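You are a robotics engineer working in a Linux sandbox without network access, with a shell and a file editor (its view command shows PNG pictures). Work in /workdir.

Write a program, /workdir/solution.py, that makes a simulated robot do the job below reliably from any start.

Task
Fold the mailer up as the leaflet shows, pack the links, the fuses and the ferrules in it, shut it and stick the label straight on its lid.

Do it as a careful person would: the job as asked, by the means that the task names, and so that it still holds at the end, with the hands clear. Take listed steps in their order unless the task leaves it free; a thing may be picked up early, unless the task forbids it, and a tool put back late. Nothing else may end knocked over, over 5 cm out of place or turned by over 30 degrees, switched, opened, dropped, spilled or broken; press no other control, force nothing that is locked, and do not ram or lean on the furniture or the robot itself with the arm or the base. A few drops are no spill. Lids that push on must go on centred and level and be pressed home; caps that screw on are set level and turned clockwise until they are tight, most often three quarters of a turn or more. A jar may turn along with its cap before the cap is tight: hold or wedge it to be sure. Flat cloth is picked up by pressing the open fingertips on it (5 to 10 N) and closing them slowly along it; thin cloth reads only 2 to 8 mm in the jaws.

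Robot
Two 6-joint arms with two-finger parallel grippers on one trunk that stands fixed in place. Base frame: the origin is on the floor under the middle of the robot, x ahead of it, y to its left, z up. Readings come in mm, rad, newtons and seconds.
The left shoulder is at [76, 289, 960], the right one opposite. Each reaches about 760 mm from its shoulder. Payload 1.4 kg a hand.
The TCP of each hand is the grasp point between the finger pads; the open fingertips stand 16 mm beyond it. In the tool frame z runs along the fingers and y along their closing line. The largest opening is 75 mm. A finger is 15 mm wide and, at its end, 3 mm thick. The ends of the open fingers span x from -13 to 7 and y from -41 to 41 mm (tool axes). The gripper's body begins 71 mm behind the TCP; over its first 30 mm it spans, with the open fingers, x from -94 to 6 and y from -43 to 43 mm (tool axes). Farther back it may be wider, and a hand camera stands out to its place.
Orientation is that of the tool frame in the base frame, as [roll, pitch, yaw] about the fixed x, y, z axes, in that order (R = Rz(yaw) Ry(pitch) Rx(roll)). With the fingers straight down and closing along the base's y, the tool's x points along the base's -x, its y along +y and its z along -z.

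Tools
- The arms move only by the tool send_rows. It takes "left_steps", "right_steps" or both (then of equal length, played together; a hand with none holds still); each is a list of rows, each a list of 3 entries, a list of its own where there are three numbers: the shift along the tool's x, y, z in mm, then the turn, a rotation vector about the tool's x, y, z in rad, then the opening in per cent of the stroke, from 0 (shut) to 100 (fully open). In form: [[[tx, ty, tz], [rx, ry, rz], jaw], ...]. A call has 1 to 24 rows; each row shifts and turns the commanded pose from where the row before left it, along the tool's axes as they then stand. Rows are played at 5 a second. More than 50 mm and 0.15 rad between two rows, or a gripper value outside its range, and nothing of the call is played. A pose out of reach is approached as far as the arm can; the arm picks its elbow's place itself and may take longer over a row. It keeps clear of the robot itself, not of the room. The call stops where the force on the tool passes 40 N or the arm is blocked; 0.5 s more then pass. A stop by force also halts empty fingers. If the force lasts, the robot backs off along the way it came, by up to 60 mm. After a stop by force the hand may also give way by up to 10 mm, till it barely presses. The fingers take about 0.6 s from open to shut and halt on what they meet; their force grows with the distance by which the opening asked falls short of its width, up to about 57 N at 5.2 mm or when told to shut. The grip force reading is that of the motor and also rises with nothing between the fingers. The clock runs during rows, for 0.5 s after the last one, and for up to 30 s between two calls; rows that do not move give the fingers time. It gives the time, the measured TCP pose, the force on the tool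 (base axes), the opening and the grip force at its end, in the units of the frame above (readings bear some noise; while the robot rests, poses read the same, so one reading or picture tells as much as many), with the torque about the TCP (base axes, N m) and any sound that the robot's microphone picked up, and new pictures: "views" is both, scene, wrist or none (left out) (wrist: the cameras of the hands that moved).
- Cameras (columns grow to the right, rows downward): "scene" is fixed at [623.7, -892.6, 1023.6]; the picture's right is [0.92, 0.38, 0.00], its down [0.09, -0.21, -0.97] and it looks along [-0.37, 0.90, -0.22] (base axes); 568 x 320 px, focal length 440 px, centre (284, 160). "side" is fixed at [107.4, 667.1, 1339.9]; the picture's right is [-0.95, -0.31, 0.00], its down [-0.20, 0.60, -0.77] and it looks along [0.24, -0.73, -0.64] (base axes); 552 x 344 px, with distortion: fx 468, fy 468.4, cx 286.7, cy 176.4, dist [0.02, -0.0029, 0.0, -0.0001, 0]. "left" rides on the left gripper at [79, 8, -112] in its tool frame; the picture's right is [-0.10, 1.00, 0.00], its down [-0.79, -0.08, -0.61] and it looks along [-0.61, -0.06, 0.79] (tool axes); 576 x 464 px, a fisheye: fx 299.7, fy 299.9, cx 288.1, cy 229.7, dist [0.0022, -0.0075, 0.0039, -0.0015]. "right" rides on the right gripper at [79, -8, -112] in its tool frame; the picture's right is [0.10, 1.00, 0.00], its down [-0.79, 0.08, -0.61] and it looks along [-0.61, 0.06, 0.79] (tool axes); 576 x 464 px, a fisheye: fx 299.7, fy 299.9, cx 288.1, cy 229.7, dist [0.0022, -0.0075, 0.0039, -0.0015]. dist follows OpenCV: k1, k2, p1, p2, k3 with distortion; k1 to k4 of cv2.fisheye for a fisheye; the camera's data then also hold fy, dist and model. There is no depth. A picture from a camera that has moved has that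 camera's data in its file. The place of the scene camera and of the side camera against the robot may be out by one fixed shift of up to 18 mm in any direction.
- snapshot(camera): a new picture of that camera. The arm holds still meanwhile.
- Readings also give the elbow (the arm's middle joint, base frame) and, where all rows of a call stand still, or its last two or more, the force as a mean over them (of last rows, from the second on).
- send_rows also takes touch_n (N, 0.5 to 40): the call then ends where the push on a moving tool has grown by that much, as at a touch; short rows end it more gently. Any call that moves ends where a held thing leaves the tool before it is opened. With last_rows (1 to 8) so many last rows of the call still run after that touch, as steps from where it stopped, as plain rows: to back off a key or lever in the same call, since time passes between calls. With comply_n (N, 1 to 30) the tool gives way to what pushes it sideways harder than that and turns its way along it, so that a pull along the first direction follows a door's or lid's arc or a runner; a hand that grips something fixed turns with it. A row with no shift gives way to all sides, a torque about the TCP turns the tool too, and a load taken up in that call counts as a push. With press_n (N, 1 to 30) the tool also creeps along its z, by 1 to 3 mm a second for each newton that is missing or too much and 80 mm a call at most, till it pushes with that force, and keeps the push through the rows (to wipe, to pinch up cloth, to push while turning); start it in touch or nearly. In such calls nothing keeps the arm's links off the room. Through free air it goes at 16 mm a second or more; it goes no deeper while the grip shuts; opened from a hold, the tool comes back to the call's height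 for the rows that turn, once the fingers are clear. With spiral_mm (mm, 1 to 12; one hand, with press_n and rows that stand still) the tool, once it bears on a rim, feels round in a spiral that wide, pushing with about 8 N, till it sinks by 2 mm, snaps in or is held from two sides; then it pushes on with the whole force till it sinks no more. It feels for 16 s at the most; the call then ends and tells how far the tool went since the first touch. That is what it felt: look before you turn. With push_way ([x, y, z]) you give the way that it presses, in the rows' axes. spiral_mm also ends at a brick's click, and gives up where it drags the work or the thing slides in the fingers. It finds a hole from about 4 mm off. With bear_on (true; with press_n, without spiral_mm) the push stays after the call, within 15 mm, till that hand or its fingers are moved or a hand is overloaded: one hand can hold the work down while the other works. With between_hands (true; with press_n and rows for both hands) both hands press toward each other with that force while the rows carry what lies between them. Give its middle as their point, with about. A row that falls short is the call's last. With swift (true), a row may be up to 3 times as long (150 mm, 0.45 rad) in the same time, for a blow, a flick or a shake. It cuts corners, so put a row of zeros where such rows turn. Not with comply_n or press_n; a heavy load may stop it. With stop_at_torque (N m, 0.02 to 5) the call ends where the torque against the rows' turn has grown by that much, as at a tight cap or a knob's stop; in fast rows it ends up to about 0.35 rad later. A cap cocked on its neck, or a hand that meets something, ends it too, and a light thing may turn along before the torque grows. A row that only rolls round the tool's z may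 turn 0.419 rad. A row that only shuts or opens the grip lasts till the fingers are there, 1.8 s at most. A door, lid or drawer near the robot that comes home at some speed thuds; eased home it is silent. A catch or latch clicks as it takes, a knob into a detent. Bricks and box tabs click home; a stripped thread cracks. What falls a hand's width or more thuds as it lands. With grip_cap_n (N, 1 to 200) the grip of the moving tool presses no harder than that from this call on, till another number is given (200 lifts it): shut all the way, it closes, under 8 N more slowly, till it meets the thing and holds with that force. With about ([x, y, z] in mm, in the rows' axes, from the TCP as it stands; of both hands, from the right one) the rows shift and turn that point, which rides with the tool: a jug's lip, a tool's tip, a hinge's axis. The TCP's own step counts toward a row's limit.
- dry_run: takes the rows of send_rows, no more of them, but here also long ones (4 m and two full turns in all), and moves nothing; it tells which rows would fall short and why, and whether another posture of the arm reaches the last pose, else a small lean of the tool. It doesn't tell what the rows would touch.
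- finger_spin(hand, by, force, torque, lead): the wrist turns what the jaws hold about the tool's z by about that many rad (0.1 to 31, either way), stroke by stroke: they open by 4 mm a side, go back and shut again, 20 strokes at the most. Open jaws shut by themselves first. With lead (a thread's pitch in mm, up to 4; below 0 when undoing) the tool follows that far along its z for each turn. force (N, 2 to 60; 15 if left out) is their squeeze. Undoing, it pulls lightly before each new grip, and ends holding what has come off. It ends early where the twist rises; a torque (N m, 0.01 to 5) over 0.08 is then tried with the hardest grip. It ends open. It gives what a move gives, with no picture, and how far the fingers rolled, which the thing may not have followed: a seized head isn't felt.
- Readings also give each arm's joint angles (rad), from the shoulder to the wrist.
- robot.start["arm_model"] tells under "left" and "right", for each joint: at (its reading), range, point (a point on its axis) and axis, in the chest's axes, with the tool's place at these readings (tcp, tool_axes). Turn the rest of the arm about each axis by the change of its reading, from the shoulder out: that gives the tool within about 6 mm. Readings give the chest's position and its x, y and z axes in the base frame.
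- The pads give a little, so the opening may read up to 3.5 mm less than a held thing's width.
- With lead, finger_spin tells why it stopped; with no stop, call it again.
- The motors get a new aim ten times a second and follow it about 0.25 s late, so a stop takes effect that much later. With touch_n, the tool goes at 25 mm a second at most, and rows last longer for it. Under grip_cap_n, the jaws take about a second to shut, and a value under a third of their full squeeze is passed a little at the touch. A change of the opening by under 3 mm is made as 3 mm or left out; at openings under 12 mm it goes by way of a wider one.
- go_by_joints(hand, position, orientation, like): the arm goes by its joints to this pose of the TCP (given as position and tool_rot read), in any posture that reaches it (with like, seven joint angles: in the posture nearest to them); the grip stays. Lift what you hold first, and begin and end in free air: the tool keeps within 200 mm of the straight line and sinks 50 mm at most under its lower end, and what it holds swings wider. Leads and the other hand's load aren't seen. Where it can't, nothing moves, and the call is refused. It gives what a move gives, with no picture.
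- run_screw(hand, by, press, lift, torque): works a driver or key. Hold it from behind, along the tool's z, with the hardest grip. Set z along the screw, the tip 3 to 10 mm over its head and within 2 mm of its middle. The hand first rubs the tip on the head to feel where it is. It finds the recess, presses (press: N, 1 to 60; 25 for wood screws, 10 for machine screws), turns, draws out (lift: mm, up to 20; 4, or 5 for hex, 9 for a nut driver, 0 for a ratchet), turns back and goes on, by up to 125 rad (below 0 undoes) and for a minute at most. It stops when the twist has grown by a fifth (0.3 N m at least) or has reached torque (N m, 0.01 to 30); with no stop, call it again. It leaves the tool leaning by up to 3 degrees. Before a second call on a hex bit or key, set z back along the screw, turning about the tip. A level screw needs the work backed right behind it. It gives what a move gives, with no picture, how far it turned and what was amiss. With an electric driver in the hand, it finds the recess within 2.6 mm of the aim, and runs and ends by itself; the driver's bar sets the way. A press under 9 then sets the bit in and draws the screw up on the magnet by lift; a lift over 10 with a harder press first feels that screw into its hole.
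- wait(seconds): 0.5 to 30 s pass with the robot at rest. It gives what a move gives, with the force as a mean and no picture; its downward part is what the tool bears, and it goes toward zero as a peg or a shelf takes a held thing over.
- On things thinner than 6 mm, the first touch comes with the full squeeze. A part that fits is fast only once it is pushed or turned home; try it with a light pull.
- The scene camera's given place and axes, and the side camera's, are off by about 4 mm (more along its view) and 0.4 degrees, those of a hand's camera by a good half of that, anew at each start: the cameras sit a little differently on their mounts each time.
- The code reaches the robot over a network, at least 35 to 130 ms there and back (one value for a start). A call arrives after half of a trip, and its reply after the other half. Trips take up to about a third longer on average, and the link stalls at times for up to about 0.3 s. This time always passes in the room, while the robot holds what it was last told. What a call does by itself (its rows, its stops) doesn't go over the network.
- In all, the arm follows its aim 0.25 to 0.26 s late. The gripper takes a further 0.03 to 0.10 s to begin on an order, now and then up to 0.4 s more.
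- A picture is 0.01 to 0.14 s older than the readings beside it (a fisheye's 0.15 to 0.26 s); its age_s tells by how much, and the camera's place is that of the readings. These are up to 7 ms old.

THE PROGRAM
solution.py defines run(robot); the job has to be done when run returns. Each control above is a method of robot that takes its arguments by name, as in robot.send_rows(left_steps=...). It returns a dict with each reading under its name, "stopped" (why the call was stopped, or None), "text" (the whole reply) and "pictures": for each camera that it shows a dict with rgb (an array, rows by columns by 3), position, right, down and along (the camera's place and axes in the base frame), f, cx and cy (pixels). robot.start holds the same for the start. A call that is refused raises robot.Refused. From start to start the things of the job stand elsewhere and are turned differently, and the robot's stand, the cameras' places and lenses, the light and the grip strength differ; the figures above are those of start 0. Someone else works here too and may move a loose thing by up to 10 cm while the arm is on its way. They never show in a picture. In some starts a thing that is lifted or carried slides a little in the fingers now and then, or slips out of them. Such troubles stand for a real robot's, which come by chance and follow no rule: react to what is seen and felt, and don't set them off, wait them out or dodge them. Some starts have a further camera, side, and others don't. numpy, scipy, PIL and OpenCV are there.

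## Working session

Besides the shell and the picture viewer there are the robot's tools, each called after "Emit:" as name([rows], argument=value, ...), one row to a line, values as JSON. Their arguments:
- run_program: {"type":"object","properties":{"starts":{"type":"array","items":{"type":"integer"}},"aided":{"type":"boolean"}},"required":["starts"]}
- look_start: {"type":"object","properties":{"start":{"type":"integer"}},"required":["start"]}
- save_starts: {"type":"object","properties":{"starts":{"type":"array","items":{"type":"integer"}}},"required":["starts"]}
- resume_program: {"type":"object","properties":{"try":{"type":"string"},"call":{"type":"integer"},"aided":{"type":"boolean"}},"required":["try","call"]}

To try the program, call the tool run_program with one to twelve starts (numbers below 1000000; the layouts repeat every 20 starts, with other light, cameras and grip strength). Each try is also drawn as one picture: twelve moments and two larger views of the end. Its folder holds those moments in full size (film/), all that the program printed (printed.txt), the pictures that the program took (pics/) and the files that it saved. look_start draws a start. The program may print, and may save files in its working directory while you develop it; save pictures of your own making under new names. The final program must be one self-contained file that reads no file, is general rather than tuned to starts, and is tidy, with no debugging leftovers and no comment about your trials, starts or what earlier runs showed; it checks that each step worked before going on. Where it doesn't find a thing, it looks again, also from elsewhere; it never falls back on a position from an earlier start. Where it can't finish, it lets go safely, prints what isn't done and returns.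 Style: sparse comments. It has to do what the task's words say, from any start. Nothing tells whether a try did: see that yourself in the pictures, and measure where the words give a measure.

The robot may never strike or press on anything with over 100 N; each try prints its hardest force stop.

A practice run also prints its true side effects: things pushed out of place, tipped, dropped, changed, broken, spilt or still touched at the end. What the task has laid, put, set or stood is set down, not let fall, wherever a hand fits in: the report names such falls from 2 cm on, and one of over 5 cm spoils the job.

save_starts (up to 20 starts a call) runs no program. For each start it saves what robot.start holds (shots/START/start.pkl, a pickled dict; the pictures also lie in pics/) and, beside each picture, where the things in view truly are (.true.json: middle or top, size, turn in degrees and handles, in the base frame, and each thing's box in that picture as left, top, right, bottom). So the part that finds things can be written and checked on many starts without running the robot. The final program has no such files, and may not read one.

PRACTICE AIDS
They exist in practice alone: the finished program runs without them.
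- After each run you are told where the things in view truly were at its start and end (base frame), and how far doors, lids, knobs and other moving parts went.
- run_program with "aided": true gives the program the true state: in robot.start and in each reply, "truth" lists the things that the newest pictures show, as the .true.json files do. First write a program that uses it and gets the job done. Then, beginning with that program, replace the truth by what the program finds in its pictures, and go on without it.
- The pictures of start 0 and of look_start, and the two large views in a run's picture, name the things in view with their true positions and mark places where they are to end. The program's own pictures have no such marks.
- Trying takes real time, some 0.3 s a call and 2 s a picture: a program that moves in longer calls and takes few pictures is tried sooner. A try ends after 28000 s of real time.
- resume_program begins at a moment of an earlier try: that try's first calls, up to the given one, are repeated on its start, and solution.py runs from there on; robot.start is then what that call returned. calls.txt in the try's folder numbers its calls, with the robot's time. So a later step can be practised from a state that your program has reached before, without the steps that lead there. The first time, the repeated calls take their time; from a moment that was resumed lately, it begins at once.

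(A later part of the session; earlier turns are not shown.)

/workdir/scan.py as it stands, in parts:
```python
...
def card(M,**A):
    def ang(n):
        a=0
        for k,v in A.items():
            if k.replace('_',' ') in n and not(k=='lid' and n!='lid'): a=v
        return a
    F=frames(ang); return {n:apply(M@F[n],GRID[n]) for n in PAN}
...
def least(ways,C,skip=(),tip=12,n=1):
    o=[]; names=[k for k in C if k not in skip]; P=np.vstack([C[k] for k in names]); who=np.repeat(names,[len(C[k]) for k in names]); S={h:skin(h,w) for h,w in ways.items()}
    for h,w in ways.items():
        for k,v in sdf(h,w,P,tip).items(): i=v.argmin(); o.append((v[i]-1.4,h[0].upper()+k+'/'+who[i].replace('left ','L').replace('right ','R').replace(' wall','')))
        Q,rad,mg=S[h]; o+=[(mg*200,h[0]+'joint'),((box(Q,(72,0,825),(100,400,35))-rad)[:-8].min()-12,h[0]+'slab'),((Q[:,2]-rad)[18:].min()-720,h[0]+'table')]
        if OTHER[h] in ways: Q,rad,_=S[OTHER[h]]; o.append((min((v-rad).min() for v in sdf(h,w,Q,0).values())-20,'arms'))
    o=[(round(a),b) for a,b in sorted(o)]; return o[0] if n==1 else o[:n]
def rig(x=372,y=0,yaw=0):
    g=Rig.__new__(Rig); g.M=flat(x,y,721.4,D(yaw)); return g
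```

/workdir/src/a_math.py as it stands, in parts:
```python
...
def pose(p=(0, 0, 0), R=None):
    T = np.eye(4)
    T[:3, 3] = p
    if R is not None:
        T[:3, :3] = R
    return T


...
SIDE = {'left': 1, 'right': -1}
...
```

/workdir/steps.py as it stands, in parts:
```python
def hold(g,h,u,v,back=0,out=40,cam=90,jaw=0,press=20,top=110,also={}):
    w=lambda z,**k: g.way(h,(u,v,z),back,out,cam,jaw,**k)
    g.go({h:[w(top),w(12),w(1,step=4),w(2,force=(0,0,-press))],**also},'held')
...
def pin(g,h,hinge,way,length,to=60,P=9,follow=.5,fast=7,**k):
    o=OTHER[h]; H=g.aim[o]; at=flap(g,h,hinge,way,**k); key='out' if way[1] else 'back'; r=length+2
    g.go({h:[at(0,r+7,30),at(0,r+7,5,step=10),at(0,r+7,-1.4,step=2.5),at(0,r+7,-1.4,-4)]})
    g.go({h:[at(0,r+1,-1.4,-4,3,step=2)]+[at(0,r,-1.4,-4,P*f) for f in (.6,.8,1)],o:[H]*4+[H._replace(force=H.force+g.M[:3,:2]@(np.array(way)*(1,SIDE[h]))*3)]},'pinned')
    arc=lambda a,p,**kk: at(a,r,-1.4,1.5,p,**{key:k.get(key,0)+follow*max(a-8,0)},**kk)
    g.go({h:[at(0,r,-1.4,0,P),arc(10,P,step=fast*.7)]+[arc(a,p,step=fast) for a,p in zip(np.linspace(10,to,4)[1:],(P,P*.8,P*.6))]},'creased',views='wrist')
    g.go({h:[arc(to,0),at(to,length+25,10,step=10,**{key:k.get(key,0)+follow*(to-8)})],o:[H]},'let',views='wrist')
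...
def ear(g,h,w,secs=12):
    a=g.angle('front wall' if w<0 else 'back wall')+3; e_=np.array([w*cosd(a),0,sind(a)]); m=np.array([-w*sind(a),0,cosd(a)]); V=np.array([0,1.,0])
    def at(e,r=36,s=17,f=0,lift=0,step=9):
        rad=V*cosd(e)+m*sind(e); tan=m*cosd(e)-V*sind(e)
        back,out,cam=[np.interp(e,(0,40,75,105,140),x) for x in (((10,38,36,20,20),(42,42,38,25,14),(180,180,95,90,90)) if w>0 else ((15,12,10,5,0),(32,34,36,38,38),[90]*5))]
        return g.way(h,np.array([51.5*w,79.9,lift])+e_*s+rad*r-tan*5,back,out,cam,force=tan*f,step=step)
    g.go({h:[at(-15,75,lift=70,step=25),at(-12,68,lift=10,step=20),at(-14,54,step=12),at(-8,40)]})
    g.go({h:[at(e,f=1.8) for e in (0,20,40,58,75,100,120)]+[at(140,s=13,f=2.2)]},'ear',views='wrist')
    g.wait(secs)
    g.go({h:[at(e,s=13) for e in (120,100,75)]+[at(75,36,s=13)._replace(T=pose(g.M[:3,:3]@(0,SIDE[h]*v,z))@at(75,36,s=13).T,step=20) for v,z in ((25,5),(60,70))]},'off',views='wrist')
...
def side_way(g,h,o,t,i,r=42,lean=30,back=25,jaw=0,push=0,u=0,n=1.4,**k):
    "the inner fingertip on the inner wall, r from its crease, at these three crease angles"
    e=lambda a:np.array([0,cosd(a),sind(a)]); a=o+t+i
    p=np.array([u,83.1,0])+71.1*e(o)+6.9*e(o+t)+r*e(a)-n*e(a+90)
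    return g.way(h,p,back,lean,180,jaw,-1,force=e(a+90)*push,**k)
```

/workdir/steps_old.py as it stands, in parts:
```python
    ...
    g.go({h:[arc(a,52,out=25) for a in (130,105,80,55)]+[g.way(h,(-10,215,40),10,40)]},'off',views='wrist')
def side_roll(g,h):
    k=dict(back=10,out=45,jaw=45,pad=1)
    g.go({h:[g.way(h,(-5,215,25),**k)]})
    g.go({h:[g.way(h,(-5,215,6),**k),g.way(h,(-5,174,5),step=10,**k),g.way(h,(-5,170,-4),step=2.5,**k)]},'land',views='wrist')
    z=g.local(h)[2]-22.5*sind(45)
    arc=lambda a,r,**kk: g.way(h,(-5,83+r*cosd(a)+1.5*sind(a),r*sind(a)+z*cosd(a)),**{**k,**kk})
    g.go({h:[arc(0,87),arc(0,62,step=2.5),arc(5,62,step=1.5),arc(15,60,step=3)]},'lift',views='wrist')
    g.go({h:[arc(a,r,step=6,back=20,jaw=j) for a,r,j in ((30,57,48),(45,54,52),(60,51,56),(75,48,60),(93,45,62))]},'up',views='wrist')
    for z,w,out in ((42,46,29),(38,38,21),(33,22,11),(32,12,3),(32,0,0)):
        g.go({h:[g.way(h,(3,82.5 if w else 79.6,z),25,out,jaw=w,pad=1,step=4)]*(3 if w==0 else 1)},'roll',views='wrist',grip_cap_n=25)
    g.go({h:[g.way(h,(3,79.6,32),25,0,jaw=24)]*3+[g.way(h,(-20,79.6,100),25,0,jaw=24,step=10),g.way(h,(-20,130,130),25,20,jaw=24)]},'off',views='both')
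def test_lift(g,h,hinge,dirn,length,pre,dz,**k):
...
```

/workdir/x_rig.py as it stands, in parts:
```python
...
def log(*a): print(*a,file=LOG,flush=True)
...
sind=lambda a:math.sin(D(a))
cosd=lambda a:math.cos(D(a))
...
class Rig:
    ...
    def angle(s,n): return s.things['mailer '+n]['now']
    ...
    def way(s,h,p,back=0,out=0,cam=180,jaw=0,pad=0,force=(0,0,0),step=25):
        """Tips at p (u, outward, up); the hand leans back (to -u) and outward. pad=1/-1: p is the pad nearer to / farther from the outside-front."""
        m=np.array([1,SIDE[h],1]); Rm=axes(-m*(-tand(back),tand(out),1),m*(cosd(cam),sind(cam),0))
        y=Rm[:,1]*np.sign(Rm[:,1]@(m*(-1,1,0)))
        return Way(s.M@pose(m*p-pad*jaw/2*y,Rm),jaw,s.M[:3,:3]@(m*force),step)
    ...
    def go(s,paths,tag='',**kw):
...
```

```bash
cd /workdir && cat rep.py; ls runs | tail -8; ls st
```

```text
"""My own rough model of arms + blank, for designing motions offline."""
import mujoco, sys
exec(open('src/a_math.py').read())
D=math.radians
def mir(P): return [(u,-v) for u,v in P]
def rect(u0,u1,v0,v1): return [(u0,v0),(u1,v0),(u1,v1),(u0,v1)]
EAR=[(54.5,79.9),(57,127),(104,127),(119,103),(120.5,79.9)]
WING=[(125.5,72),(127,85),(131,95),(142,111),(155,124),(167,134),(194,134),(216,72)]
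TUCK=[(222.4,68),(268,66.5),(281,61),(287,47)]
PAN={'base':(None,None,None,0,rect(-51.5,51.5,-83.1,83.1)),
 'front wall':('base',(-51.5,0),(0,1),160,rect(-122.4,-51.5,-79.9,79.9)),
 'back wall':('base',(51.5,0),(0,-1),160,rect(51.5,122.4,-79.9,79.9)),
 'lid':('back wall',(122.4,0),(0,-1),144,rect(122.4,222.4,-72,72)),
 'tuck flap':('lid',(222.4,0),(0,-1),136,TUCK+mir(TUCK)[::-1])}
for n,s in (('left',1),('right',-1)):
    m=lambda P,a=1:[(a*u,s*v) for u,v in P]
    PAN.update({n+' front ear':('front wall',(0,s*79.9),(s,0),66,m(EAR,-1)),n+' back ear':('back wall',(0,s*79.9),(s,0),66,m(EAR)),
     n+' lid wing':('lid',(0,s*72),(s,0),90,m(WING)),n+' outer wall':('base',(0,s*83.1),(s,0),105,m(rect(-52.8,52.8,83.1,154.2))),
     n+' wall top':(n+' outer wall',(0,s*154.2),(s,0),97,m(rect(-48.5,48.5,154.2,161.1))),
     n+' inner wall':(n+' wall top',(0,s*161.1),(s,0),97,m([(-48.3,161.1),(48.3,161.1),(45.5,230),(-45.5,230)]))})
FING=[(0,2,-3.5,5),(30,6.9,-22,6),(50,15,-38,6),(68,23,-62,6),(76,23.5,-94,6),(87,23.5,-94,6)]
f=lambda a:' '.join('%.6g'%x for x in np.ravel(a))
mm=lambda a:f(np.array(a,float)/1000)
class Refused(Exception): pass
class Robot:
    Refused=Refused
    def __init__(s,x=340,y=0,yaw=0,k=.11,dens=.5,mu=.55,muf=.75,frac=.535,seed=None):
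        A='';B='';act='';s.frac=frac
        def panel(n):
            nonlocal A
            par,at,ax,L,P=PAN[n]; A+=f'<mesh name="{n}" vertex="{mm([(u,v,z) for u,v in P for z in (-1.35,1.35)])}"/>'
            j=f'<joint name="{n}" pos="{mm((*at,0))}" axis="{f((*ax,0))}" range="{D(-60)} {D(170 if "inner" in n or "top" in n else 140)}" armature="2e-6" damping="{k*L/105*.02}" solimplimit=".99 .999 .001"/>' if par else '<freejoint/>'
            w=f'pos="{mm((x,y,721.4))}" euler="0 0 {D(yaw)}"' if not par else ''
            return f'<body name="{n}" {w}>{j}<geom name="{n}" type="mesh" mesh="{n}" density="{dens/.0027}" friction="{mu}" rgba=".85 .65 .4 1"/>'+''.join(panel(c) for c in PAN if PAN[c][0]==n)+'</body>'
        B+=panel('base')
        for i in range(len(FING)-1):
            for sg in (1,-1): A+=f'<mesh name="f{i}{sg}" vertex="{mm([(xx,sg*yy,16-d) for d,t,x0,x1 in FING[i:i+2] for xx in (x0,x1) for yy in (0,t)])}"/>'
        for h in HANDS:
            sd=SIDE[h]; ways=[[0,0,-sd],[0,1,0],[0,1,0],[0,1,0],[0,0,sd],[-sd,0,0]]; ct=2 if sd>0 else 4
            G=f'contype="{ct}" conaffinity="{7-ct}" friction="{muf}" rgba="{".45 .5 .7 1" if sd>0 else ".45 .65 .5 1"}" mass="0"'
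            B+=f'<body pos="0 {.3*sd} 0" gravcomp="1">'; nxt=list(JOINT_AT[1:])+[np.array([480,0,1284])]
            for i in range(6):
                kp=80 if i<3 else 10
                B+=f'<body gravcomp="1"><inertial pos="{mm((JOINT_AT[i]+nxt[i])/2)}" mass="{[.2,1.4,1,.45,.4,.6][i]}" diaginertia=".001 .001 .001"/><joint name="{h}{i}" pos="{mm(JOINT_AT[i])}" axis="{f(ways[i])}" armature="{.03 if i<3 else .002}" damping="{5 if i<3 else 1}" frictionloss="{kp*[3,12,7,5,7,5.5][i]/1000}" solimpfriction=".999 .9999 .001" solreffriction=".005 1"/>'
                act+=f'<position joint="{h}{i}" kp="{kp}"/>'
                if i==2: B+=f'<geom name="{h} forearm" type="capsule" size=".03" fromto="{mm([(140,0,1284),(325,0,1284)])}" {G}/>'
                if i==3: B+=f'<geom name="{h} motor" type="cylinder" size=".03" fromto="{mm([(399,0,1320),(399,0,1380)])}" {G}/>'
            B+=f'<body name="{h}" gravcomp="1" pos="{mm(TOOL_ZERO[:3,3])}" xyaxes="{f(TOOL_ZERO[:3,:2].T)}"><geom name="{h} palm" type="box" pos="{mm((-44,0,-82))}" size="{mm((50,42,11))}" {G}/><geom name="{h} neck" type="cylinder" size=".029" fromto="{mm([(-44,0,-90),(-44,0,-190)])}" {G}/><geom name="{h} camera" type="box" pos="{mm((84,8*sd,-118))}" size="{mm((12,12,12))}" {G}/><geom name="{h} stalk" type="capsule" size=".004" fromto="{mm([(-20,0,-118),(79,8*sd,-118)])}" {G}/>'
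            for sg in (1,-1):
                B+=f'<body gravcomp="1"><inertial pos="0 0 -.04" mass=".05" diaginertia="2e-5 2e-5 2e-5"/><joint name="{h}f{sg}" type="slide" axis="0 {sg} 0" armature=".3" damping="150"/>'+''.join(f'<geom name="{h} finger{i}{"+-"[sg<0]}" type="mesh" mesh="f{i}{sg}" {G}/>' for i in range(len(FING)-1))+'</body>'
                act+=f'<position joint="{h}f{sg}" kp="22000" forcerange="-57 57"/>'
            B+='</body>'*8
        B+='<body><geom name="slab" type="box" pos=".072 0 .825" size=".1 .4 .035" contype="0" conaffinity="0" group="3" rgba="0 0 0 0"/></body>'
        s.m=m=mujoco.MjModel.from_xml_string(f'<mujoco><compiler angle="radian"/><option timestep=".001" integrator="implicitfast" cone="elliptic" impratio="5" tolerance="1e-7"/><default><geom solimp=".99 .999 .001" solref=".0025 1"/></default><asset>{A}</asset><worldbody><geom name="table" type="plane" pos="0 0 .72" size="1 1 1" friction="{mu}" rgba=".8 .82 .8 1"/>{B}</worldbody><actuator>{act}</actuator></mujoco>')
        s.d=d=mujoco.MjData(m); s.names=list(PAN)[1:]; s.ja=np.array([m.joint(n).qposadr[0] for n in s.names]); s.ji=np.array([m.joint(n).id for n in s.names])
        s.k=np.array([k*PAN[n][3]/105 for n in s.names]); s.c=np.zeros(16); s.j=np.zeros(16); s.age=np.zeros(16); s.locked=np.zeros(16,bool)
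        s.cmd={};s.qc={};s.jaw={h:75. for h in HANDS};s.cap={h:57 for h in HANDS}; s.frames=[]; s.touch={}; s.peak=np.zeros(16); s.film=0; s.tf=0
        for i,h in enumerate(HANDS):
            s.cmd[h]=pose((300,SIDE[h]*250,950),axes(-UP,(-1,0,0))); s.qc[h]=inverse(h,s.cmd[h])[0]; a=m.joint(h+'0').qposadr[0]
            d.qpos[a:a+8]=d.ctrl[8*i:8*i+8]=np.r_[s.qc[h]-JOINT_ZERO,.0375,.0375]
        s.big=[[i for i in range(m.ngeom) if m.geom(i).name.startswith(h+' ') and m.geom(i).name.split()[1][:4] in('fore','moto','palm','neck','came','fing') and m.geom(i).name[-2:-1] not in list("024")] for h in HANDS]; s.near=s.slab=99; s.slabg=m.geom('slab').id
        s.tick(30); s.start=s.reply()
    def tick(s,n=1):
        m,d=s.m,s.d
        for _ in range(n):
            q=np.degrees(d.qpos[s.ja]); s.peak=np.maximum(s.peak,q); up=s.c+.7+.115*abs(s.c); load=(q-11)*.64>up
            s.age=np.where(load,s.age+.01,0); s.c=np.maximum(s.c,((q-11)*(s.frac+.125*(1-np.exp(-s.age/15)))-.7)/1.115*(q>12)-99*(q<=12)); s.c=np.minimum(s.c,q+30)
            b=(.7+.115*abs(s.c))/4; s.j=np.clip(s.j,q-b,q+b)
            for i in (s.names.index('left outer wall'),s.names.index('right outer wall')):
                if not s.locked[i] and q[i]>80 and q[i:i+3].sum()>267.5 and abs(q[i+1]-90)<25: s.locked[i:i+3]=True
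            pk=np.maximum(s.peak,11); kk=s.k*57.3*(1+.001*(pk-11))/(11+(1-s.frac)*(pk-11)); m.jnt_stiffness[s.ji]=np.where(s.locked,.5,5*kk); m.qpos_spring[s.ja]=np.radians(np.where(s.locked,90,(s.c+4*s.j)/5))
            mujoco.mj_step(m,d,10)
            if round(d.time*100)%5==0:
                for c in d.contact:
                    a,b=sorted((c.geom1,c.geom2))
                    if b>17 and c.dist<0: s.touch[m.geom(a).name+'/'+m.geom(b).name.replace('left ','L').replace('right ','R').replace('finger','f')]=1
            if round(d.time*100)%20==0:
                g=min((mujoco.mj_geomDistance(m,d,a,b,.03,None) or 1) if np.linalg.norm(d.geom_xpos[a]-d.geom_xpos[b])<.16 else 1 for a in s.big[0] for b in s.big[1])*1000; s.near=min(s.near,g)
                for a in s.big[0]+s.big[1]:
                    s.slab=min(s.slab,(mujoco.mj_geomDistance(m,d,a,s.slabg,.03,None)*1000 or 99) if 'fore' not in m.geom(a).name else 99)
            if s.film and d.time>s.tf: s.tf=d.time+s.film; s.shot()
    def angles(s): return dict(zip(s.names,np.degrees(s.d.qpos[s.ja])))
    def frame(s,n): b=s.d.body(n); return pose(b.xpos*1000,b.xmat.reshape(3,3))
    def reply(s,text=''):
        r={'clock':round(s.d.time,1),'stopped':None,'text':text,'pictures':{}}
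        for i,h in enumerate(HANDS):
            a=s.m.joint(h+'0').qposadr[0]; q=s.d.qpos[a:a+6]+JOINT_ZERO; T,P,W=chain(h,q)
            J=np.r_[np.cross(W,(T[:3,3]-P)/1000).T,W.T]
            r[h+'_position']=T[:3,3]; r[h+'_tool_rot']=Rotation.from_matrix(T[:3,:3]).as_euler('xyz'); r[h+'_gripper_width']=round(s.d.qpos[a+6:a+8].sum()*1000,1)
            r[h+'_force']=-np.linalg.lstsq(J.T,s.d.actuator_force[8*i:8*i+6],rcond=1e-3)[0][:3]
        B=s.frame('base'); r['truth']=[dict(name='mailer',centre=list(B[:3,3].round(1)),yaw=round(math.degrees(yaw_of(B))-90,1),tilt=round(math.degrees(math.acos(min(1,B[2,2])))))]+[dict(name='mailer '+n,now=round(a,1)) for n,a in s.angles().items()]
        if s.touch: r['text']+='['+' '.join(k.replace('left ','L').replace('right ','R').replace(' wall','').replace(' ','_') for k in s.touch)+']'
        r['text']+=(f' ARMS{s.near:.0f}' if s.near<25 else '')+(f' SLAB{s.slab:.0f}' if s.slab<15 else ''); s.near=s.slab=99
        s.touch={}
        return r
    def send_rows(s,left_steps=None,right_steps=None,grip_cap_n=None,**kw):
        rows={h:r for h,r in zip(HANDS,(left_steps,right_steps)) if r}; text=''
        for n in range(len(list(rows.values())[0])+3):
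            go={}
            for h in rows:
                i=HANDS.index(h); q=s.qc[h]
                if grip_cap_n: s.m.actuator_forcerange[8*i+6:8*i+8]=-min(57,grip_cap_n),min(57,grip_cap_n)
                if n<len(rows[h]):
                    t,w,j=rows[h][n]; s.cmd[h]=s.cmd[h]@twist(np.r_[t,w]); q,mg=inverse(h,s.cmd[h]); s.jaw[h]=j*.75
                    if mg<0: text=f'{h} out of reach {q.round(2)}'
                go[h]=(s.qc[h],q); s.qc[h]=q
            for k in range(20):
                for h,(a,b) in go.items():
                    i=8*HANDS.index(h); s.d.ctrl[i:i+6]=a+(b-a)*(k+1)/20-JOINT_ZERO
                    s.d.ctrl[i+6:i+8]+=np.clip((s.jaw[h] if s.jaw[h]>0 else -3)/2000-s.d.ctrl[i+6],-.0006,.0006)*(s.jaw[h]>0 or s.d.ctrl[i+6]>0)
                s.tick()
        return s.reply(text)
    def wait(s,seconds): s.tick(int(seconds*100)); return s.reply()
    def snapshot(s,camera): return {}
    def save(s): return {k:(mujoco.MjData.__copy__(v) if k=='d' else __import__('copy').deepcopy(v)) for k,v in s.__dict__.items() if k not in('m','frames')}
    def shot(s,tag='',views=None,W=230,H=190):
        ims=[]
        for az,el in views or getattr(s,'views',((150,25),)):
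            al=-np.array([math.cos(D(az))*math.cos(D(el)),math.sin(D(az))*math.cos(D(el)),math.sin(D(el))]); ri=unit(np.cross(al,UP)); do=np.cross(al,ri)
            o=s.d.body('base').xpos+np.array(getattr(s,'centre',(20,0,60)))/1000-al*.9; X,Y=np.meshgrid(np.arange(W)-W/2,np.arange(H)-H/2); F=getattr(s,'zoom',480)
            V=al+X[...,None]/F*ri+Y[...,None]/F*do; gid=np.zeros(W*H,np.int32); dist=np.zeros(W*H); nr=np.zeros(W*H*3)
            V=V.reshape(-1,3); V/=np.linalg.norm(V,axis=1)[:,None]; nr=nr.reshape(-1,3); ray=mujoco.mj_ray
            for i in range(W*H): ray(s.m,s.d,o,V[i],None,1,-1,gid[i:i+1],nr[i])
            im=s.m.geom_rgba[gid][:,:3]*(.55+.45*abs(nr.reshape(-1,3)@unit((.3,.5,.8))))[:,None]; im=im.reshape(H,W,3); G=s.m.geom_bodyid[gid].reshape(H,W)
            im[:-1,:-1][(G[1:,:-1]!=G[:-1,:-1])|(G[:-1,1:]!=G[:-1,:-1])]*=.4; ims.append(im)
        im=np.ascontiguousarray((np.vstack(ims)[...,::-1]*255).astype(np.uint8)); cv2.putText(im,f'{s.d.time:.1f} {tag}',(3,12),0,.45,(0,0,200)); s.frames.append(im)
    def sheet(s,cols=6,out='v/a.png'):
        F=s.frames+[s.frames[0]*0]*(-len(s.frames)%cols); cv2.imwrite(out,np.vstack([np.hstack(F[i:i+cols]) for i in range(0,len(F),cols)]))
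if __name__=='__main__':
    import time; t=time.time(); r=Robot(); r.wait(5); print(time.time()-t, r.m.body_subtreemass[1]); r.shot(); print(time.time()-t); r.sheet(1)
027_start16
028_start5
029_start5
030_start16
031_start16
032_start16
033_start16
034_start16
b1.pkl
back.pkl
bound.pkl
coll.pkl
ear.pkl
ears.pkl
front.pkl
up.pkl
wing.pkl
```

View /workdir/start0/pics/000_side.png

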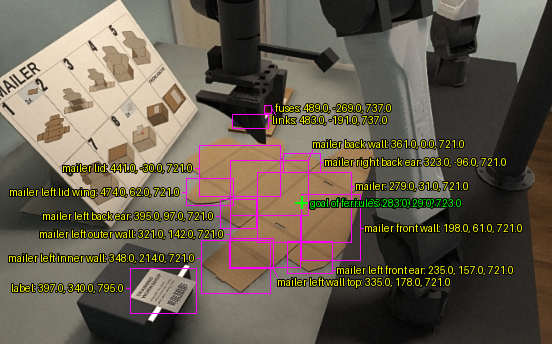

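```bash
cd /workdir && cat > t.py <<'E'
from scan import *
import itertools
g=rig(372,0,0); h,o=R,L
keys=[(0,0,0,None),(45,5,25,35,0),(90,5,25,30,0),(90,45,20,25,30),(90,75,15,20,52),(90,90,40,12,42),(90,90,90,0,9)][1:]
res=[]
Cs=[card(g.M,front_wall=84,back_wall=82,right_front_ear=85,right_back_ear=85,right_outer=k[0],right_wall_top=k[1],right_inner=k[2]) for k in keys]
Ws=[side_way(g,h,*k[:3],lean=k[3],back=30,jaw=k[4]) for k in keys]
for u,v,back,out,cam in itertools.product((-20,0,20),(45,65),(-10,10,30),(35,50,62),(60,90,130,180)):
    H=g.way(o,(u,v,1.4),back,out,cam)
    a=least({o:H},Cs[0],skip=('base',))
    if a[0]<0: continue
    r=[least({o:H,h:W},{'lid':C['lid']}) for W,C in zip(Ws,Cs)]
    res.append((min(a[0],min(x[0] for x in r)),(u,v,back,out,cam),a,[x[0] for x in r]))
for x in sorted(res,reverse=True)[:12]: print(x)
print([least({h:W},C,skip=('right inner wall',)) for W,C in zip(Ws,Cs)])
E
time python3 t.py
```

```text
(10, (0, 65, 30, 35, 180), (10, 'Lfinger/Louter'), [29, 29, 29, 29, 29, 25])
(8, (20, 65, 10, 35, 90), (8, 'Lfinger/Louter'), [20, 20, 20, 20, 20, 20])
(6, (20, 45, 10, 50, 90), (6, 'Lcamera/Linner'), [8, 8, 8, 8, 8, 8])
(6, (0, 65, 30, 50, 180), (6, 'Lfinger/Louter'), [20, 20, 20, 20, 20, 20])
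(6, (0, 45, 30, 35, 180), (6, 'Lpalm/Lfront ear'), [20, 20, 20, 20, 20, 20])
(5, (20, 65, 10, 50, 90), (5, 'Lfinger/Louter'), [8, 8, 8, 8, 8, 8])
(5, (-20, 65, 10, 35, 130), (5, 'Lpalm/Llid wing'), [14, 14, 14, 14, 14, 14])
(4, (20, 65, 10, 35, 60), (4, 'Lpalm/Lfront ear'), [29, 29, 29, 29, 29, 25])
(4, (0, 65, 10, 50, 90), (4, 'Lpalm/Lfront ear'), [8, 8, 8, 8, 8, 8])
(4, (0, 65, 10, 35, 90), (4, 'Lpalm/Lfront ear'), [30, 30, 30, 30, 30, 25])
(4, (-20, 65, -10, 35, 60), (4, 'Lmotor/Llid wing'), [12, 12, 12, 12, 12, 12])
(4, (-20, 45, 10, 35, 130), (4, 'Lpalm/lid'), [4, 4, 4, 4, 4, 4])
[(43, 'rslab'), (43, 'Rfinger/Rwall top'), (11, 'Rfinger/Rwall top'), (2, 'Rfinger/Router'), (1, 'Rfinger/Rfront ear'), (-2, 'Rfinger/Rfront ear')]
real	0m2.624s
user	0m2.097s
sys	0m0.257s
```

```bash
cd /workdir && cat >> steps.py <<'E'
def base_hold(g,h,press=20,top=60): hold(g,h,0,64,30,38,180,0,press,top)
def side_on(g,h,o,t,i,d,lean,back,push=1,**k):
    "the finger's face behind the inner wall's far edge, its tip d past the edge"
    e=lambda a:np.array([0,cosd(a),sind(a)]); a=o+t+i; f=99-lean
    E=np.array([0,83.1,0])+71.1*e(o)+6.9*e(o+t)+69*e(a)-1.4*e(a+90); m=max(a,f)
    return g.way(h,E-d*e(m)-2*e(m+90),back,lean,180,force=e(m+90)*push,**k)
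def side_up(g,h):
    g.go({h:[g.way(h,(0,239,90),0,2)]})
    pin(g,h,(0,161.1),(0,1),69,to=45,P=9,follow=.35,back=0,out=2)
def side_up2(g,h,i0=15):
    d=min(69*sind(i0),20); W=side_on(g,h,0,0,i0,d,25,0,0); sh=lambda v,z,st: W._replace(T=pose(g.M[:3,:3]@(0,SIDE[h]*v,z))@W.T,step=st)
    g.go({h:[sh(25,30,20),sh(12,5,10),sh(10,1,3),sh(1,1,3)]})
    g.go({h:[side_on(g,h,*k,step=8) for k in ((2,8,i0+10,d,30,5),(12,10,i0+15,22,32,15),(30,10,i0+12,25,35,25),(55,8,i0+8,27,35,30),(80,8,i0+8,27,32,30),(92,10,i0+10,27,30,30))]},'stood',views='wrist')
def side_roll(g,h,i0=25):
    w=lambda t,i,r,lean,jaw,push=2.5,**k: side_way(g,h,92,t,i,r,lean,30,jaw,push,step=7,**k)
    g.go({h:[w(25,i0,44,28,10),w(45,i0,47,25,35),w(65,i0,50,20,55)]},'over',views='wrist')
    g.go({h:[w(85,i0,50,16,58),w(100,i0+10,48,12,52),w(100,i0+30,46,8,40)]},'down',views='wrist')
    v=lambda z,jaw,**k: g.way(h,(0,79.7,z),30,0,180,jaw,step=6,**k)
    g.go({h:[v(28,28),v(26,14)]},'near',views='wrist')
    g.go({h:[v(26,0)]*5},'squeezed',views='wrist',grip_cap_n=30)
    g.go({h:[v(26,30),v(26,45),v(110,45)._replace(step=15)]},'off',views='wrist')
E
time python3 d.py "
r,g=begin(x=372); r.views=((170,20),)
for n,a in (('front wall',82),('back wall',80)): cheat(r,n,a)
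base_hold(g,L,top=110)
for n in ('right front ear','right back ear'): cheat(r,n,80)
g.go({R:[g.way(R,(0,239,120),0,2)]}); keep('side0',r,g)
side_up(g,R); side_up2(g,R); side_roll(g,R)
"
```

```text
1 held l e[0 1 2] F[ 0 2 21] [ 0 -1] 0 back=79 front=82 []
2 r e[-1 0 -2] F[-4 0 0] [ 0 -1] 0 back=79 front=82 Rback_ear=80 Rfront_ear=80 []
3 r e[-2 0 -2] F[0 1 2] [ 0 -1] 0 back=79 front=82 Rback_ear=80 Rfront_ear=80 []
4 r e[0 0 0] F[0 1 7] [ 1 -1] 0 back=79 front=82 Rback_ear=80 Rfront_ear=80 [ table/Rf0-]
5 pinned r e[0 1 0] F[ -4 -11  6] l e[2 8 2] F[ 0 10 26] [1 0] 0 back=79 front=82 Rback_ear=80 Rfront_ear=80 [table/Rf0- Rinner/Rf0+]
6 creased r e[ 4 -3 -2] F[ 1 -4 -1] [2 5] 0 back=79 front=82 Rback_ear=80 Rfront_ear=80 Rinner=12 Router=6 Rwall_top=15 [table/Rf0- Rinner/Rf0+]
7 let r e[1 2 1] F[ 0 1 -3] l e[3 8 2] F[ 0 7 26] [2 5] 0 back=79 front=82 Rback_ear=80 Rfront_ear=80 [ Rinner/Rf0+]
8 r e[ 0 -1 0] F[ 3 -2 0] [2 4] 0 back=79 front=82 Rback_ear=80 Rfront_ear=80 [ table/Rf0-]
10 stood r e[-2 2 0] F[-4 -3 2] [3 6] 1 back=79 front=82 Rback_ear=80 Rfront_ear=80 Rinner=8 Rwall_top=9 [ Rinner/Rf0+][]
11 over r e[-1 -4 -3] F[-3 -3 4] [3 5] 0 back=79 front=83 Rback_ear=80 Rfront_ear=72 Rinner=8 Rwall_top=9 [ Rfront_ear/Rf0-]
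12 down r e[ -8 -19 -9] F[-3 -4 3] [3 5] 0 back=79 front=81 Rback_ear=80 Rfront_ear=72 Rinner=8 Rwall_top=9 [ Rfront_ear/Rf0-]
13 near r e[2 0 1] F[-2 -3 3] [3 5] 0 back=79 front=80 Rback_ear=80 Rfront_ear=77 Rinner=8 Rwall_top=9 [ Rfront_ear/Rf2+ Rfront_ear/Rf0- Rfront_ear/Rf1-]
14 squeezed r e[4 3 1] F[-2 -1 2] [3 4] 1 back=79 front=80 Rback_ear=80 Rfront_ear=89 Rinner=8 Rwall_top=9 [ Rfront_ear/Rf1- Rfront_ear/Rf1+ Rfront_ear/Rf2+ Rfront_ear/Rf0- Rfront_ear/Rf0+]
15 off r e[1 0 2] F[ 0 1 -2] [3 4] 1 back=79 front=80 Rback_ear=80 Rfront_ear=80 Rinner=8 Rwall_top=9 [ Rfront_ear/Rf0- Rfront_ear/Rf1-]

real	0m10.327s
user	0m9.754s
sys	0m0.182s
```

```bash
cd /workdir && sed -i 's/pin(g,h,(0,161.1),(0,1),69,to=45,P=9,follow=.35,back=0,out=2)/pin(g,h,(0,159),(0,1),71,to=68,P=11,follow=.35,back=0,out=2)/' steps.py && time python3 d.py "
r,g=begin('side0'); r.views=((170,20),)
side_up(g,R); keep('side1',r,g); side_up2(g,R,g.angle('right inner wall')+g.angle('right wall top')); side_roll(g,R)
" | sed 's/back=.* front=[0-9]* //'
```

```text
3 r e[-2 0 -2] F[0 1 2] [ 0 -1] 0 Rback_ear=80 Rfront_ear=80 []
4 r e[0 0 0] F[0 1 7] [ 1 -1] 0 Rback_ear=80 Rfront_ear=80 [ table/Rf0-]
5 pinned r e[0 2 0] F[ -4 -13  6] l e[2 8 2] F[ 0 10 26] [1 1] 0 Rback_ear=80 Rfront_ear=80 [table/Rf0- Rinner/Rf0+]
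6 creased r e[ 2 9 -2] F[1 0 0] [2 5] 0 Rback_ear=80 Rfront_ear=80 Rinner=17 Rwall_top=3 [ Rinner/Rf0+ table/Rf0-]
7 let r e[0 3 2] F[ 0 0 -2] l e[4 8 2] F[ 0 6 25] [2 5] 0 Rback_ear=80 Rfront_ear=80 Rinner=17 Rwall_top=3 []
8 r e[-1 0 -1] F[ 3 -1 0] [2 4] 0 Rback_ear=80 Rfront_ear=80 Rinner=17 Rwall_top=3 []
10 stood r e[6 0 4] F[-4 -4 3] [3 8] 0 Rback_ear=86 Rfront_ear=87 Rinner=36 Router=82 Rwall_top=16 [ Rinner/Rf0+][ Rinner/Rf0+ Rinner/Rf0-]
11 over r e[ 6 17 19] F[-7 -4 13] [3 8] 0 Rback_ear=87 Rfront_ear=87 Rinner=50 Router=83 Rwall_top=65 [ Rinner/Rf0+ Rinner/Rf0-]
12 down r e[12 41 30] F[-8 2 14] [3 7] 1 Rback_ear=88 Rfront_ear=89 Rinner=76 Router=88 Rwall_top=74 [ Rinner/Rf0- Rinner/Rf1-]
13 near r e[15 32 17] F[-3 0 6] [3 7] 1 Rback_ear=89 Rfront_ear=89 Rinner=86 Router=88 Rwall_top=73 [ Rinner/Rf0- Rinner/Rf1-]
14 squeezed r e[16 27 14] F[-1 1 4] [3 7] 1 Rback_ear=89 Rfront_ear=89 Rinner=85 Router=88 Rwall_top=72 [ Rinner/Rf0-]
15 off r e[ 2 -1 2] F[ 1 0 -2] [3 6] 0 Rback_ear=80 Rfront_ear=80 Rinner=45 Router=45 Rwall_top=36 [ Rinner/Rf0- Rinner/Rf1-]

real	0m9.065s
user	0m8.995s
sys	0m0.068s
```

```bash
cd /workdir && python3 - <<'E'
s=open('steps.py').read()
i=s.index('def side_roll')
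s=s[:i]+'''def side_roll(g,h):
    w=lambda o,t,i,r,lean,jaw,push=2.5,**k: side_way(g,h,o,t,i,r,lean,30,jaw,push,step=7,**k)
    g.go({h:[w(87,15,30,42,30,75),w(87,35,35,43,24,75),w(86,60,35,45,16,75)]},'over',views='wrist')
    g.go({h:[w(86,80,38,45,10,62),w(87,95,50,45,6,46)]},'down',views='wrist')
    v=lambda z,jaw,**k: g.way(h,(0,79.7,z),30,0,180,jaw,step=6,**k)
    g.go({h:[v(28,30),v(26,16)]},'near',views='wrist')
    g.go({h:[v(26,0)]*5},'squeezed',views='wrist',grip_cap_n=30)
def side_off(g,h):
    v=lambda z,jaw,**k: g.way(h,(0,79.7,z),30,0,180,jaw,step=6,**k)
    g.go({h:[v(26,30),v(26,45),v(110,45)._replace(step=15)]},'off',views='wrist')
'''
open('steps.py','w').write(s)
E
time python3 d.py "
r,g=begin('side1'); r.views=((170,20),)
side_up2(g,R,20); side_roll(g,R); side_off(g,R)
" | sed 's/back=.* front=[0-9]* //'
```

```text
8 r e[-1 0 -1] F[ 3 -1 0] [2 4] 0 Rback_ear=80 Rfront_ear=80 Rinner=17 Rwall_top=3 []
10 stood r e[6 0 4] F[-4 -4 3] [3 8] 0 Rback_ear=86 Rfront_ear=87 Rinner=36 Router=82 Rwall_top=16 [ Rinner/Rf0+][ Rinner/Rf0+ Rinner/Rf0-]
11 over r e[4 0 2] F[-3 -3 5] [3 8] 0 Rback_ear=84 Rfront_ear=85 Rinner=44 Router=77 Rwall_top=59 [ Rinner/Rf0+]
12 down r e[7 9 5] F[-2 0 4] [3 8] 0 Rback_ear=88 Rfront_ear=88 Rinner=89 Router=87 Rwall_top=53 [ Rinner/Rf0+]
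13 near r e[ 8 10 6] F[-2 -2 4] [3 7] 0 Rback_ear=89 Rfront_ear=89 Rinner=108 Router=89 Rwall_top=62 [ Rinner/Rf0+ Router/Rf0-]
14 squeezed r e[8 5 6] F[-2 -1 4] [3 7] 0 Rback_ear=89 Rfront_ear=89 Rinner=121 Router=90 Rwall_top=60 [ Router/Rf0- Rinner/Rf0+ Router/Rf1- Rinner/Rf1+ Rinner/Rf2+ Router/Rf2-]
15 off r e[1 0 2] F[ 0 0 -2] [3 7] 0 Rback_ear=80 Rfront_ear=80 Rinner=64 Router=44 Rwall_top=29 [ Router/Rf0- Rinner/Rf0+ Rinner/Rf1+ Rinner/Rf2+ Rwall_top/Rf0-]

real	0m6.898s
user	0m6.677s
sys	0m0.086s
```

```bash
cd /workdir && sed -i 's/for e in (0,20,40,58,75,100,120)\]+\[at(140,s=13,f=2.2)\]/for e in (0,20,40,58,75,100,115)]+[at(130,s=14,f=2)]/' steps.py && time python3 d.py "
r,g=begin('front'); r.views=((170,20),); g.quiet=1
log(g.M[:3,3],g.local(L),g.local(R))
g.go({L:[g.way(L,(-20,200,130),20,30)]}); release(g,R,80); g.go({R:[g.way(R,(0,200,130),20,30)]}); base_hold(g,L,top=60); ears(g,R); keep('side0',r,g)
" | cut -c1-230
```

```text
[373.  10. 721.4] [-82.9 -25.8 118.8] [ -1.8 139.3  4.4]
33 l e[0 1 0] F[-6 -1 1] [7 0] -2 back=76 front=78 Llid_wing=26 [Router/Rf0+ Router/Rf0-]
34 r e[1 1 2] F[ 0 0 -2] [7 0] -2 back=76 front=78 Llid_wing=26 [Router/Rf0+ Router/Rf0-]
36 held l e[0 1 1] F[ 0 2 21] [7 0] -2 back=76 front=78 Llid_wing=26 []
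37 r e[ 2 -3 -1] F[ 6 -1 -3] [7 0] -2 back=77 front=78 Llid_wing=26 Rback_ear=3 [ Rback_ear/Rf0+]
39 ear r e[10 14 8] F[-3 -4 2] [6 4] -4 back=75 front=78 Llid_wing=26 Rback_ear=32 [ Rback_ear/Rf0+ Rback_ear/Rf0-][]
41 off r e[0 0 1] F[ 0 1 -4] [7 2] -4 back=75 front=78 Llid_wing=26 Rback_ear=32 []
42 r e[0 0 0] F[-3 -3 5] [0 0] -4 back=75 front=78 Llid_wing=26 Rback_ear=32 []
43 ear r e[-3 -3 0] F[-3 -6 5] [0 2] -5 back=75 front=84 Llid_wing=26 Rback_ear=32 Rfront_ear=125 [ Rfront_ear/Rf1- Rfront_ear/Rf0- Rfront_ear/Rf0+ Rfront_ear/Rf1+]
45 off r e[1 0 2] F[ 0 1 -3] [-7 11] -10 back=75 front=77 Llid_wing=26 Rback_ear=32 Rfront_ear=64 [ Rfront_ear/Rf0+ Rfront_ear/Rf0- Lfront_ear/Lpalm]

real	0m13.302s
user	0m12.646s
sys	0m0.094s
```

```bash
cd /workdir && cat > t.py <<'E'
from scan import *
import itertools
g=rig(372,0,0); h,o=R,L
keys=[(87,15,30,30,75),(86,60,35,16,75),(86,80,38,10,62),(90,90,90,0,9)]
res=[]
Cs=[card(g.M,front_wall=84,back_wall=82,right_front_ear=85,right_back_ear=85,right_outer=k[0],right_wall_top=k[1],right_inner=k[2]) for k in keys]
Ws=[side_way(g,h,*k[:3],lean=k[3],back=30,jaw=k[4]) for k in keys]
for u,v,back,out,cam,jaw in itertools.product((-10,0,10),(55,68),(0,5,10,20),(30,38,46),(75,90,105),(30,45)):
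    H=g.way(o,(u,v,1.4),back,out,cam,jaw)
    a=least({o:H},Cs[0],skip=('base','left outer wall'))
    if a[0]<0: continue
    r=[least({o:H,h:W},{'lid':C['lid']}) for W,C in zip(Ws,Cs)]
    res.append((min(a[0],min(x[0] for x in r)),(u,v,back,out,cam,jaw),a,[x[0] for x in r]))
for x in sorted(res,reverse=True)[:8]: print(x)
E
time python3 t.py
```

```text
(15, (0, 68, 0, 46, 90, 30), (15, 'Lmotor/Llid wing'), [18, 18, 18, 18])
(14, (10, 68, 10, 46, 90, 30), (14, 'Lpalm/Lfront ear'), [19, 19, 19, 19])
(14, (10, 68, 10, 38, 90, 30), (14, 'Lpalm/Lfront ear'), [28, 28, 28, 25])
(14, (10, 68, 5, 38, 90, 30), (14, 'Lfinger/Lback ear'), [21, 21, 21, 21])
(13, (10, 55, 10, 46, 90, 30), (13, 'Lpalm/Lfront ear'), [19, 19, 19, 19])
(13, (10, 55, 10, 38, 90, 30), (13, 'Lpalm/Lfront ear'), [23, 23, 23, 23])
(13, (0, 55, 0, 46, 90, 30), (13, 'Lmotor/Llid wing'), [18, 18, 18, 18])
(12, (10, 68, 10, 30, 90, 30), (12, 'Lmotor/tuck flap'), [23, 23, 23, 23])
real	0m4.017s
user	0m3.815s
sys	0m0.192s
```

```bash
cd /workdir && sed -i 's/def base_hold(g,h,press=20,top=60): hold(g,h,0,64,30,38,180,0,press,top)/def base_hold(g,h,press=24,top=60): hold(g,h,5,62,9,43,90,38,press,top)/' steps.py && cat >> steps.py <<'E'
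def need(g,name,lo,hi=999):
    a=g.angle(name)
    if not lo<=a<=hi: log('FAILED',name,a); raise SystemExit('failed')
E
time python3 d.py "
r,g=begin('front'); r.views=((170,20),); g.quiet=1
g.go({L:[g.way(L,(-20,200,130),10,30,90)]}); release(g,R,80); g.go({R:[g.way(R,(0,200,130),20,30)]}); g.look(); base_hold(g,L,top=60); g.look(); ears(g,R); keep('side0',r,g)
" | cut -c1-230
```

```text
33 l e[0 1 0] F[-5 0 0] [7 0] -2 back=76 front=78 Llid_wing=26 [Router/Rf0+ Router/Rf0-]
34 r e[1 1 2] F[ 0 0 -2] [7 0] -2 back=76 front=78 Llid_wing=26 [Router/Rf0+ Router/Rf0-]
36 held l e[-3 1 5] F[ 0 3 29] [0 0] -2 back=76 front=78 Llid_wing=26 []
37 r e[ 1 -1 -1] F[ 6 -1 -3] [0 0] -2 back=76 front=78 Llid_wing=26 [ Rback_ear/Rf0+]
39 ear r e[10 14 8] F[-4 -4 2] [-1 5] -3 back=74 front=78 Llid_wing=26 Rback_ear=33 [ Rback_ear/Rf0+ Rback_ear/Rf0-][ Rback_ear/Rf0+ Rback_ear/Rf0-]
41 off r e[1 0 1] F[ 3 2 -3] [-1 3] -3 back=74 front=78 Llid_wing=26 Rback_ear=33 []
42 r e[0 0 0] F[-3 -3 5] [0 0] -3 back=74 front=78 Llid_wing=26 Rback_ear=33 []
43 ear r e[-2 -2 0] F[-3 -5 4] [0 2] -3 back=74 front=81 Llid_wing=26 Rback_ear=33 Rfront_ear=126 [ Rfront_ear/Rf1- Rfront_ear/Rf0- Rfront_ear/Rf0+ Rfront_ear/Rf1+]
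45 off r e[2 0 2] F[ 0 1 -3] [-8 8] -8 back=74 front=75 Llid_wing=26 Rback_ear=33 Rfront_ear=64 [ Rfront_ear/Rf0+ Rfront_ear/Rf0-]

real	0m12.892s
user	0m12.897s
sys	0m0.060s
```

```bash
cd /workdir && time python3 d.py "
r,g=begin('front'); r.views=((200,35),); g.quiet=1
g.go({L:[g.way(L,(-20,200,130),10,30,90)]}); release(g,R,80); g.go({R:[g.way(R,(0,200,130),20,30)]}); g.look(); base_hold(g,L,top=60); g.look(); keep('e0',r,g); r.frames=[]; r.centre=(50,-80,40); r.zoom=900; r.tf=r.d.time+2; r.film=.8; ear(g,R,1,1)
" | cut -c1-230
```

```text
33 l e[0 1 0] F[-5 0 0] [7 0] -2 back=76 front=78 Llid_wing=26 [Router/Rf0+ Router/Rf0-]
34 r e[1 1 2] F[ 0 0 -2] [7 0] -2 back=76 front=78 Llid_wing=26 [Router/Rf0+ Router/Rf0-]
36 held l e[-3 1 5] F[ 0 3 29] [0 0] -2 back=76 front=78 Llid_wing=26 []
37 r e[ 1 -1 -1] F[ 6 -1 -3] [0 0] -2 back=76 front=78 Llid_wing=26 [ Rback_ear/Rf0+]
39 ear r e[10 14 8] F[-4 -4 2] [-1 5] -3 back=74 front=78 Llid_wing=26 Rback_ear=33 [ Rback_ear/Rf0+ Rback_ear/Rf0-][ Rback_ear/Rf0+ Rback_ear/Rf0-]
41 off r e[1 0 1] F[ 3 2 -3] [-1 4] -3 back=74 front=78 Llid_wing=26 Rback_ear=33 []

real	0m7.543s
user	0m7.613s
sys	0m0.060s
```

View /workdir/v/a.png

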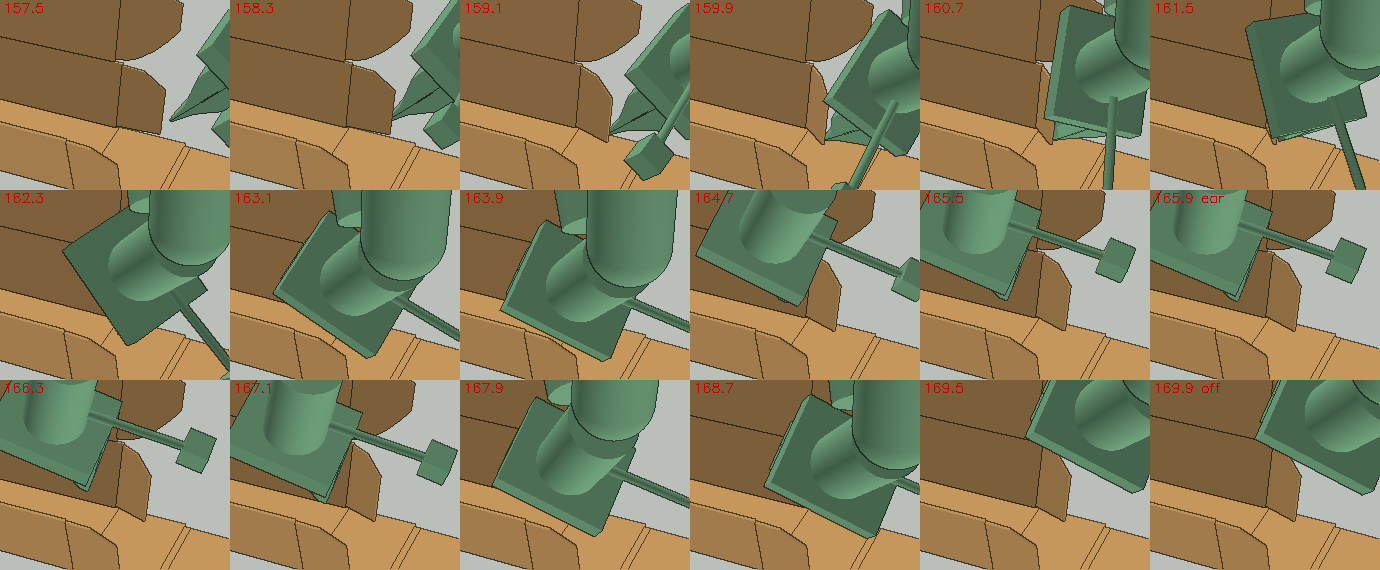

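```bash
cd /workdir && sed -i 's/def at(e,r=36,s=17,f=0,lift=0,step=9):/def at(e,r=29,s=17,f=0,lift=0,step=9):/; s/at(e,f=1.8) for e in (0,20,40,58,75,100,115)\]+\[at(130,s=14,f=2)\]/at(e,r,f=2.3) for e,r in ((0,36),(20,32),(40,29),(58,29),(75,29),(100,29),(115,29))]+[at(133,s=15,f=2.5)]/' steps.py && time python3 d.py "
r,g=begin('e0'); g.quiet=1; r.frames=[]
ear(g,R,1,5); g.look(); ear(g,R,-1,5); g.look(); keep('side0',r,g)
side_up(g,R); g.look(); side_up2(g,R,g.angle('right inner wall')+g.angle('right wall top')); g.look(); side_roll(g,R); side_off(g,R)
" | cut -c1-200
```

```text
37 r e[ 1 -1 -1] F[ 6 -1 -3] [0 0] -2 back=76 front=78 Llid_wing=26 [ Rback_ear/Rf0+]
39 ear r e[ 3 -2 1] F[-5 -6 3] [-2 4] -3 back=68 front=78 Llid_wing=26 Rback_ear=125 [ Rback_ear/Rf0+ Rback_ear/Rf0- Rback_ear/Rf1+][ Rback_ear/Rf0+ Rback_ear/Rf0-]
41 off r e[1 0 1] F[ 3 2 -3] [-2 5] -3 back=69 front=78 Llid_wing=26 Rback_ear=68 [ Rback_ear/Rf0- Rback_ear/Rf0+]
42 r e[0 0 0] F[-3 -3 4] [0 0] -3 back=69 front=78 Llid_wing=26 Rback_ear=68 []
43 ear r e[0 2 2] F[-2 -5 5] [-1 1] -4 back=69 front=78 Llid_wing=26 Rback_ear=68 Rfront_ear=128 [ Rfront_ear/Rf1- Rfront_ear/Rf0- Rfront_ear/Rf0+]
45 off r e[2 0 2] F[ 0 1 -3] [-5 3] -6 back=69 front=74 Llid_wing=26 Rback_ear=68 Rfront_ear=65 [ Rfront_ear/Rf0+ Rfront_ear/Rf0-]
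46 r e[ 0 -1 0] F[-6 -1 1] [0 0] -6 back=69 front=74 Llid_wing=26 Rback_ear=68 Rfront_ear=65 []
47 r e[ 0 -1 0] F[0 0 7] [ 0 -1] -6 back=69 front=74 Llid_wing=26 Rback_ear=68 Rfront_ear=65 [ table/Rf0-]
48 pinned r e[0 0 0] F[ -6 -13  7] l e[-9 9 4] F[ 1 10 34] [0 0] -6 back=69 front=74 Llid_wing=26 Rback_ear=68 Rfront_ear=65 [table/Rf0- Rinner/Rf0+]
49 creased r e[ 2 0 -7] F[ 5 -2 -1] [1 3] -5 back=69 front=74 Llid_wing=26 Rback_ear=68 Rfront_ear=65 Rinner=38 Router=6 Rwall_top=19 [table/Rf0- Rinner/Rf0+ Rinner/Rf0-]
50 let r e[1 0 1] F[ 0 -1 -3] l e[-10  9  4] F[ 1 6 34] [1 3] -5 back=69 front=74 Llid_wing=26 Rback_ear=68 Rfront_ear=65 Rinner=15 Router=3 Rwall_top=4 [ Rinner/Rf0+]
51 r e[-1 0 0] F[-2 -1 3] [0 0] -6 back=69 front=74 Llid_wing=26 Rback_ear=68 Rfront_ear=65 Rinner=15 Router=3 Rwall_top=4 []
53 stood r e[6 0 4] F[-3 -5 3] [0 2] -5 back=65 front=66 Llid_wing=26 Rback_ear=87 Rfront_ear=87 Rinner=33 Router=85 Rwall_top=18 [ Rinner/Rf0+ Rinner/Rf0-][ Rinner/Rf0+ Rinner/Rf0-]
54 over r e[ 5 -1 1] F[-3 -4 4] [0 0] -5 back=66 front=67 Llid_wing=26 Rback_ear=84 Rfront_ear=84 Rinner=39 Router=79 Rwall_top=63 [ Rinner/Rf0+]
55 down r e[7 3 5] F[-2 -2 4] [0 0] -5 back=66 front=66 Llid_wing=26 Rback_ear=87 Rfront_ear=87 Rinner=79 Router=85 Rwall_top=62 [ Rinner/Rf0+ Router/Rf0-]
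56 near r e[7 2 6] F[-1 -3 5] [0 0] -5 back=66 front=67 Llid_wing=26 Rback_ear=89 Rfront_ear=89 Rinner=102 Router=89 Rwall_top=70 [ Rinner/Rf0+ Router/Rf0- Router/Rf1- Router/Rf2-]
57 squeezed r e[7 2 6] F[-1 -3 5] [0 0] -5 back=66 front=67 Llid_wing=26 Rback_ear=89 Rfront_ear=89 Rinner=91 Router=90 Rwall_top=90 [ Router/Rf1- Router/Rf2- Rinner/Rf0+ Router/Rf0- Rinner/Rf1+ Rinne
58 off r e[ 2 -1 3] F[ 1 0 -2] [ 0 -1] -5 back=66 front=67 Llid_wing=26 Rback_ear=89 Rfront_ear=89 Rinner=90 Router=89 Rwall_top=89 [ Router/Rf0- Router/Rf1- Router/Rf2- Rinner/Rf0+ Rinner/Rf1+ Rinner

real	0m16.699s
user	0m16.645s
sys	0m0.060s
```

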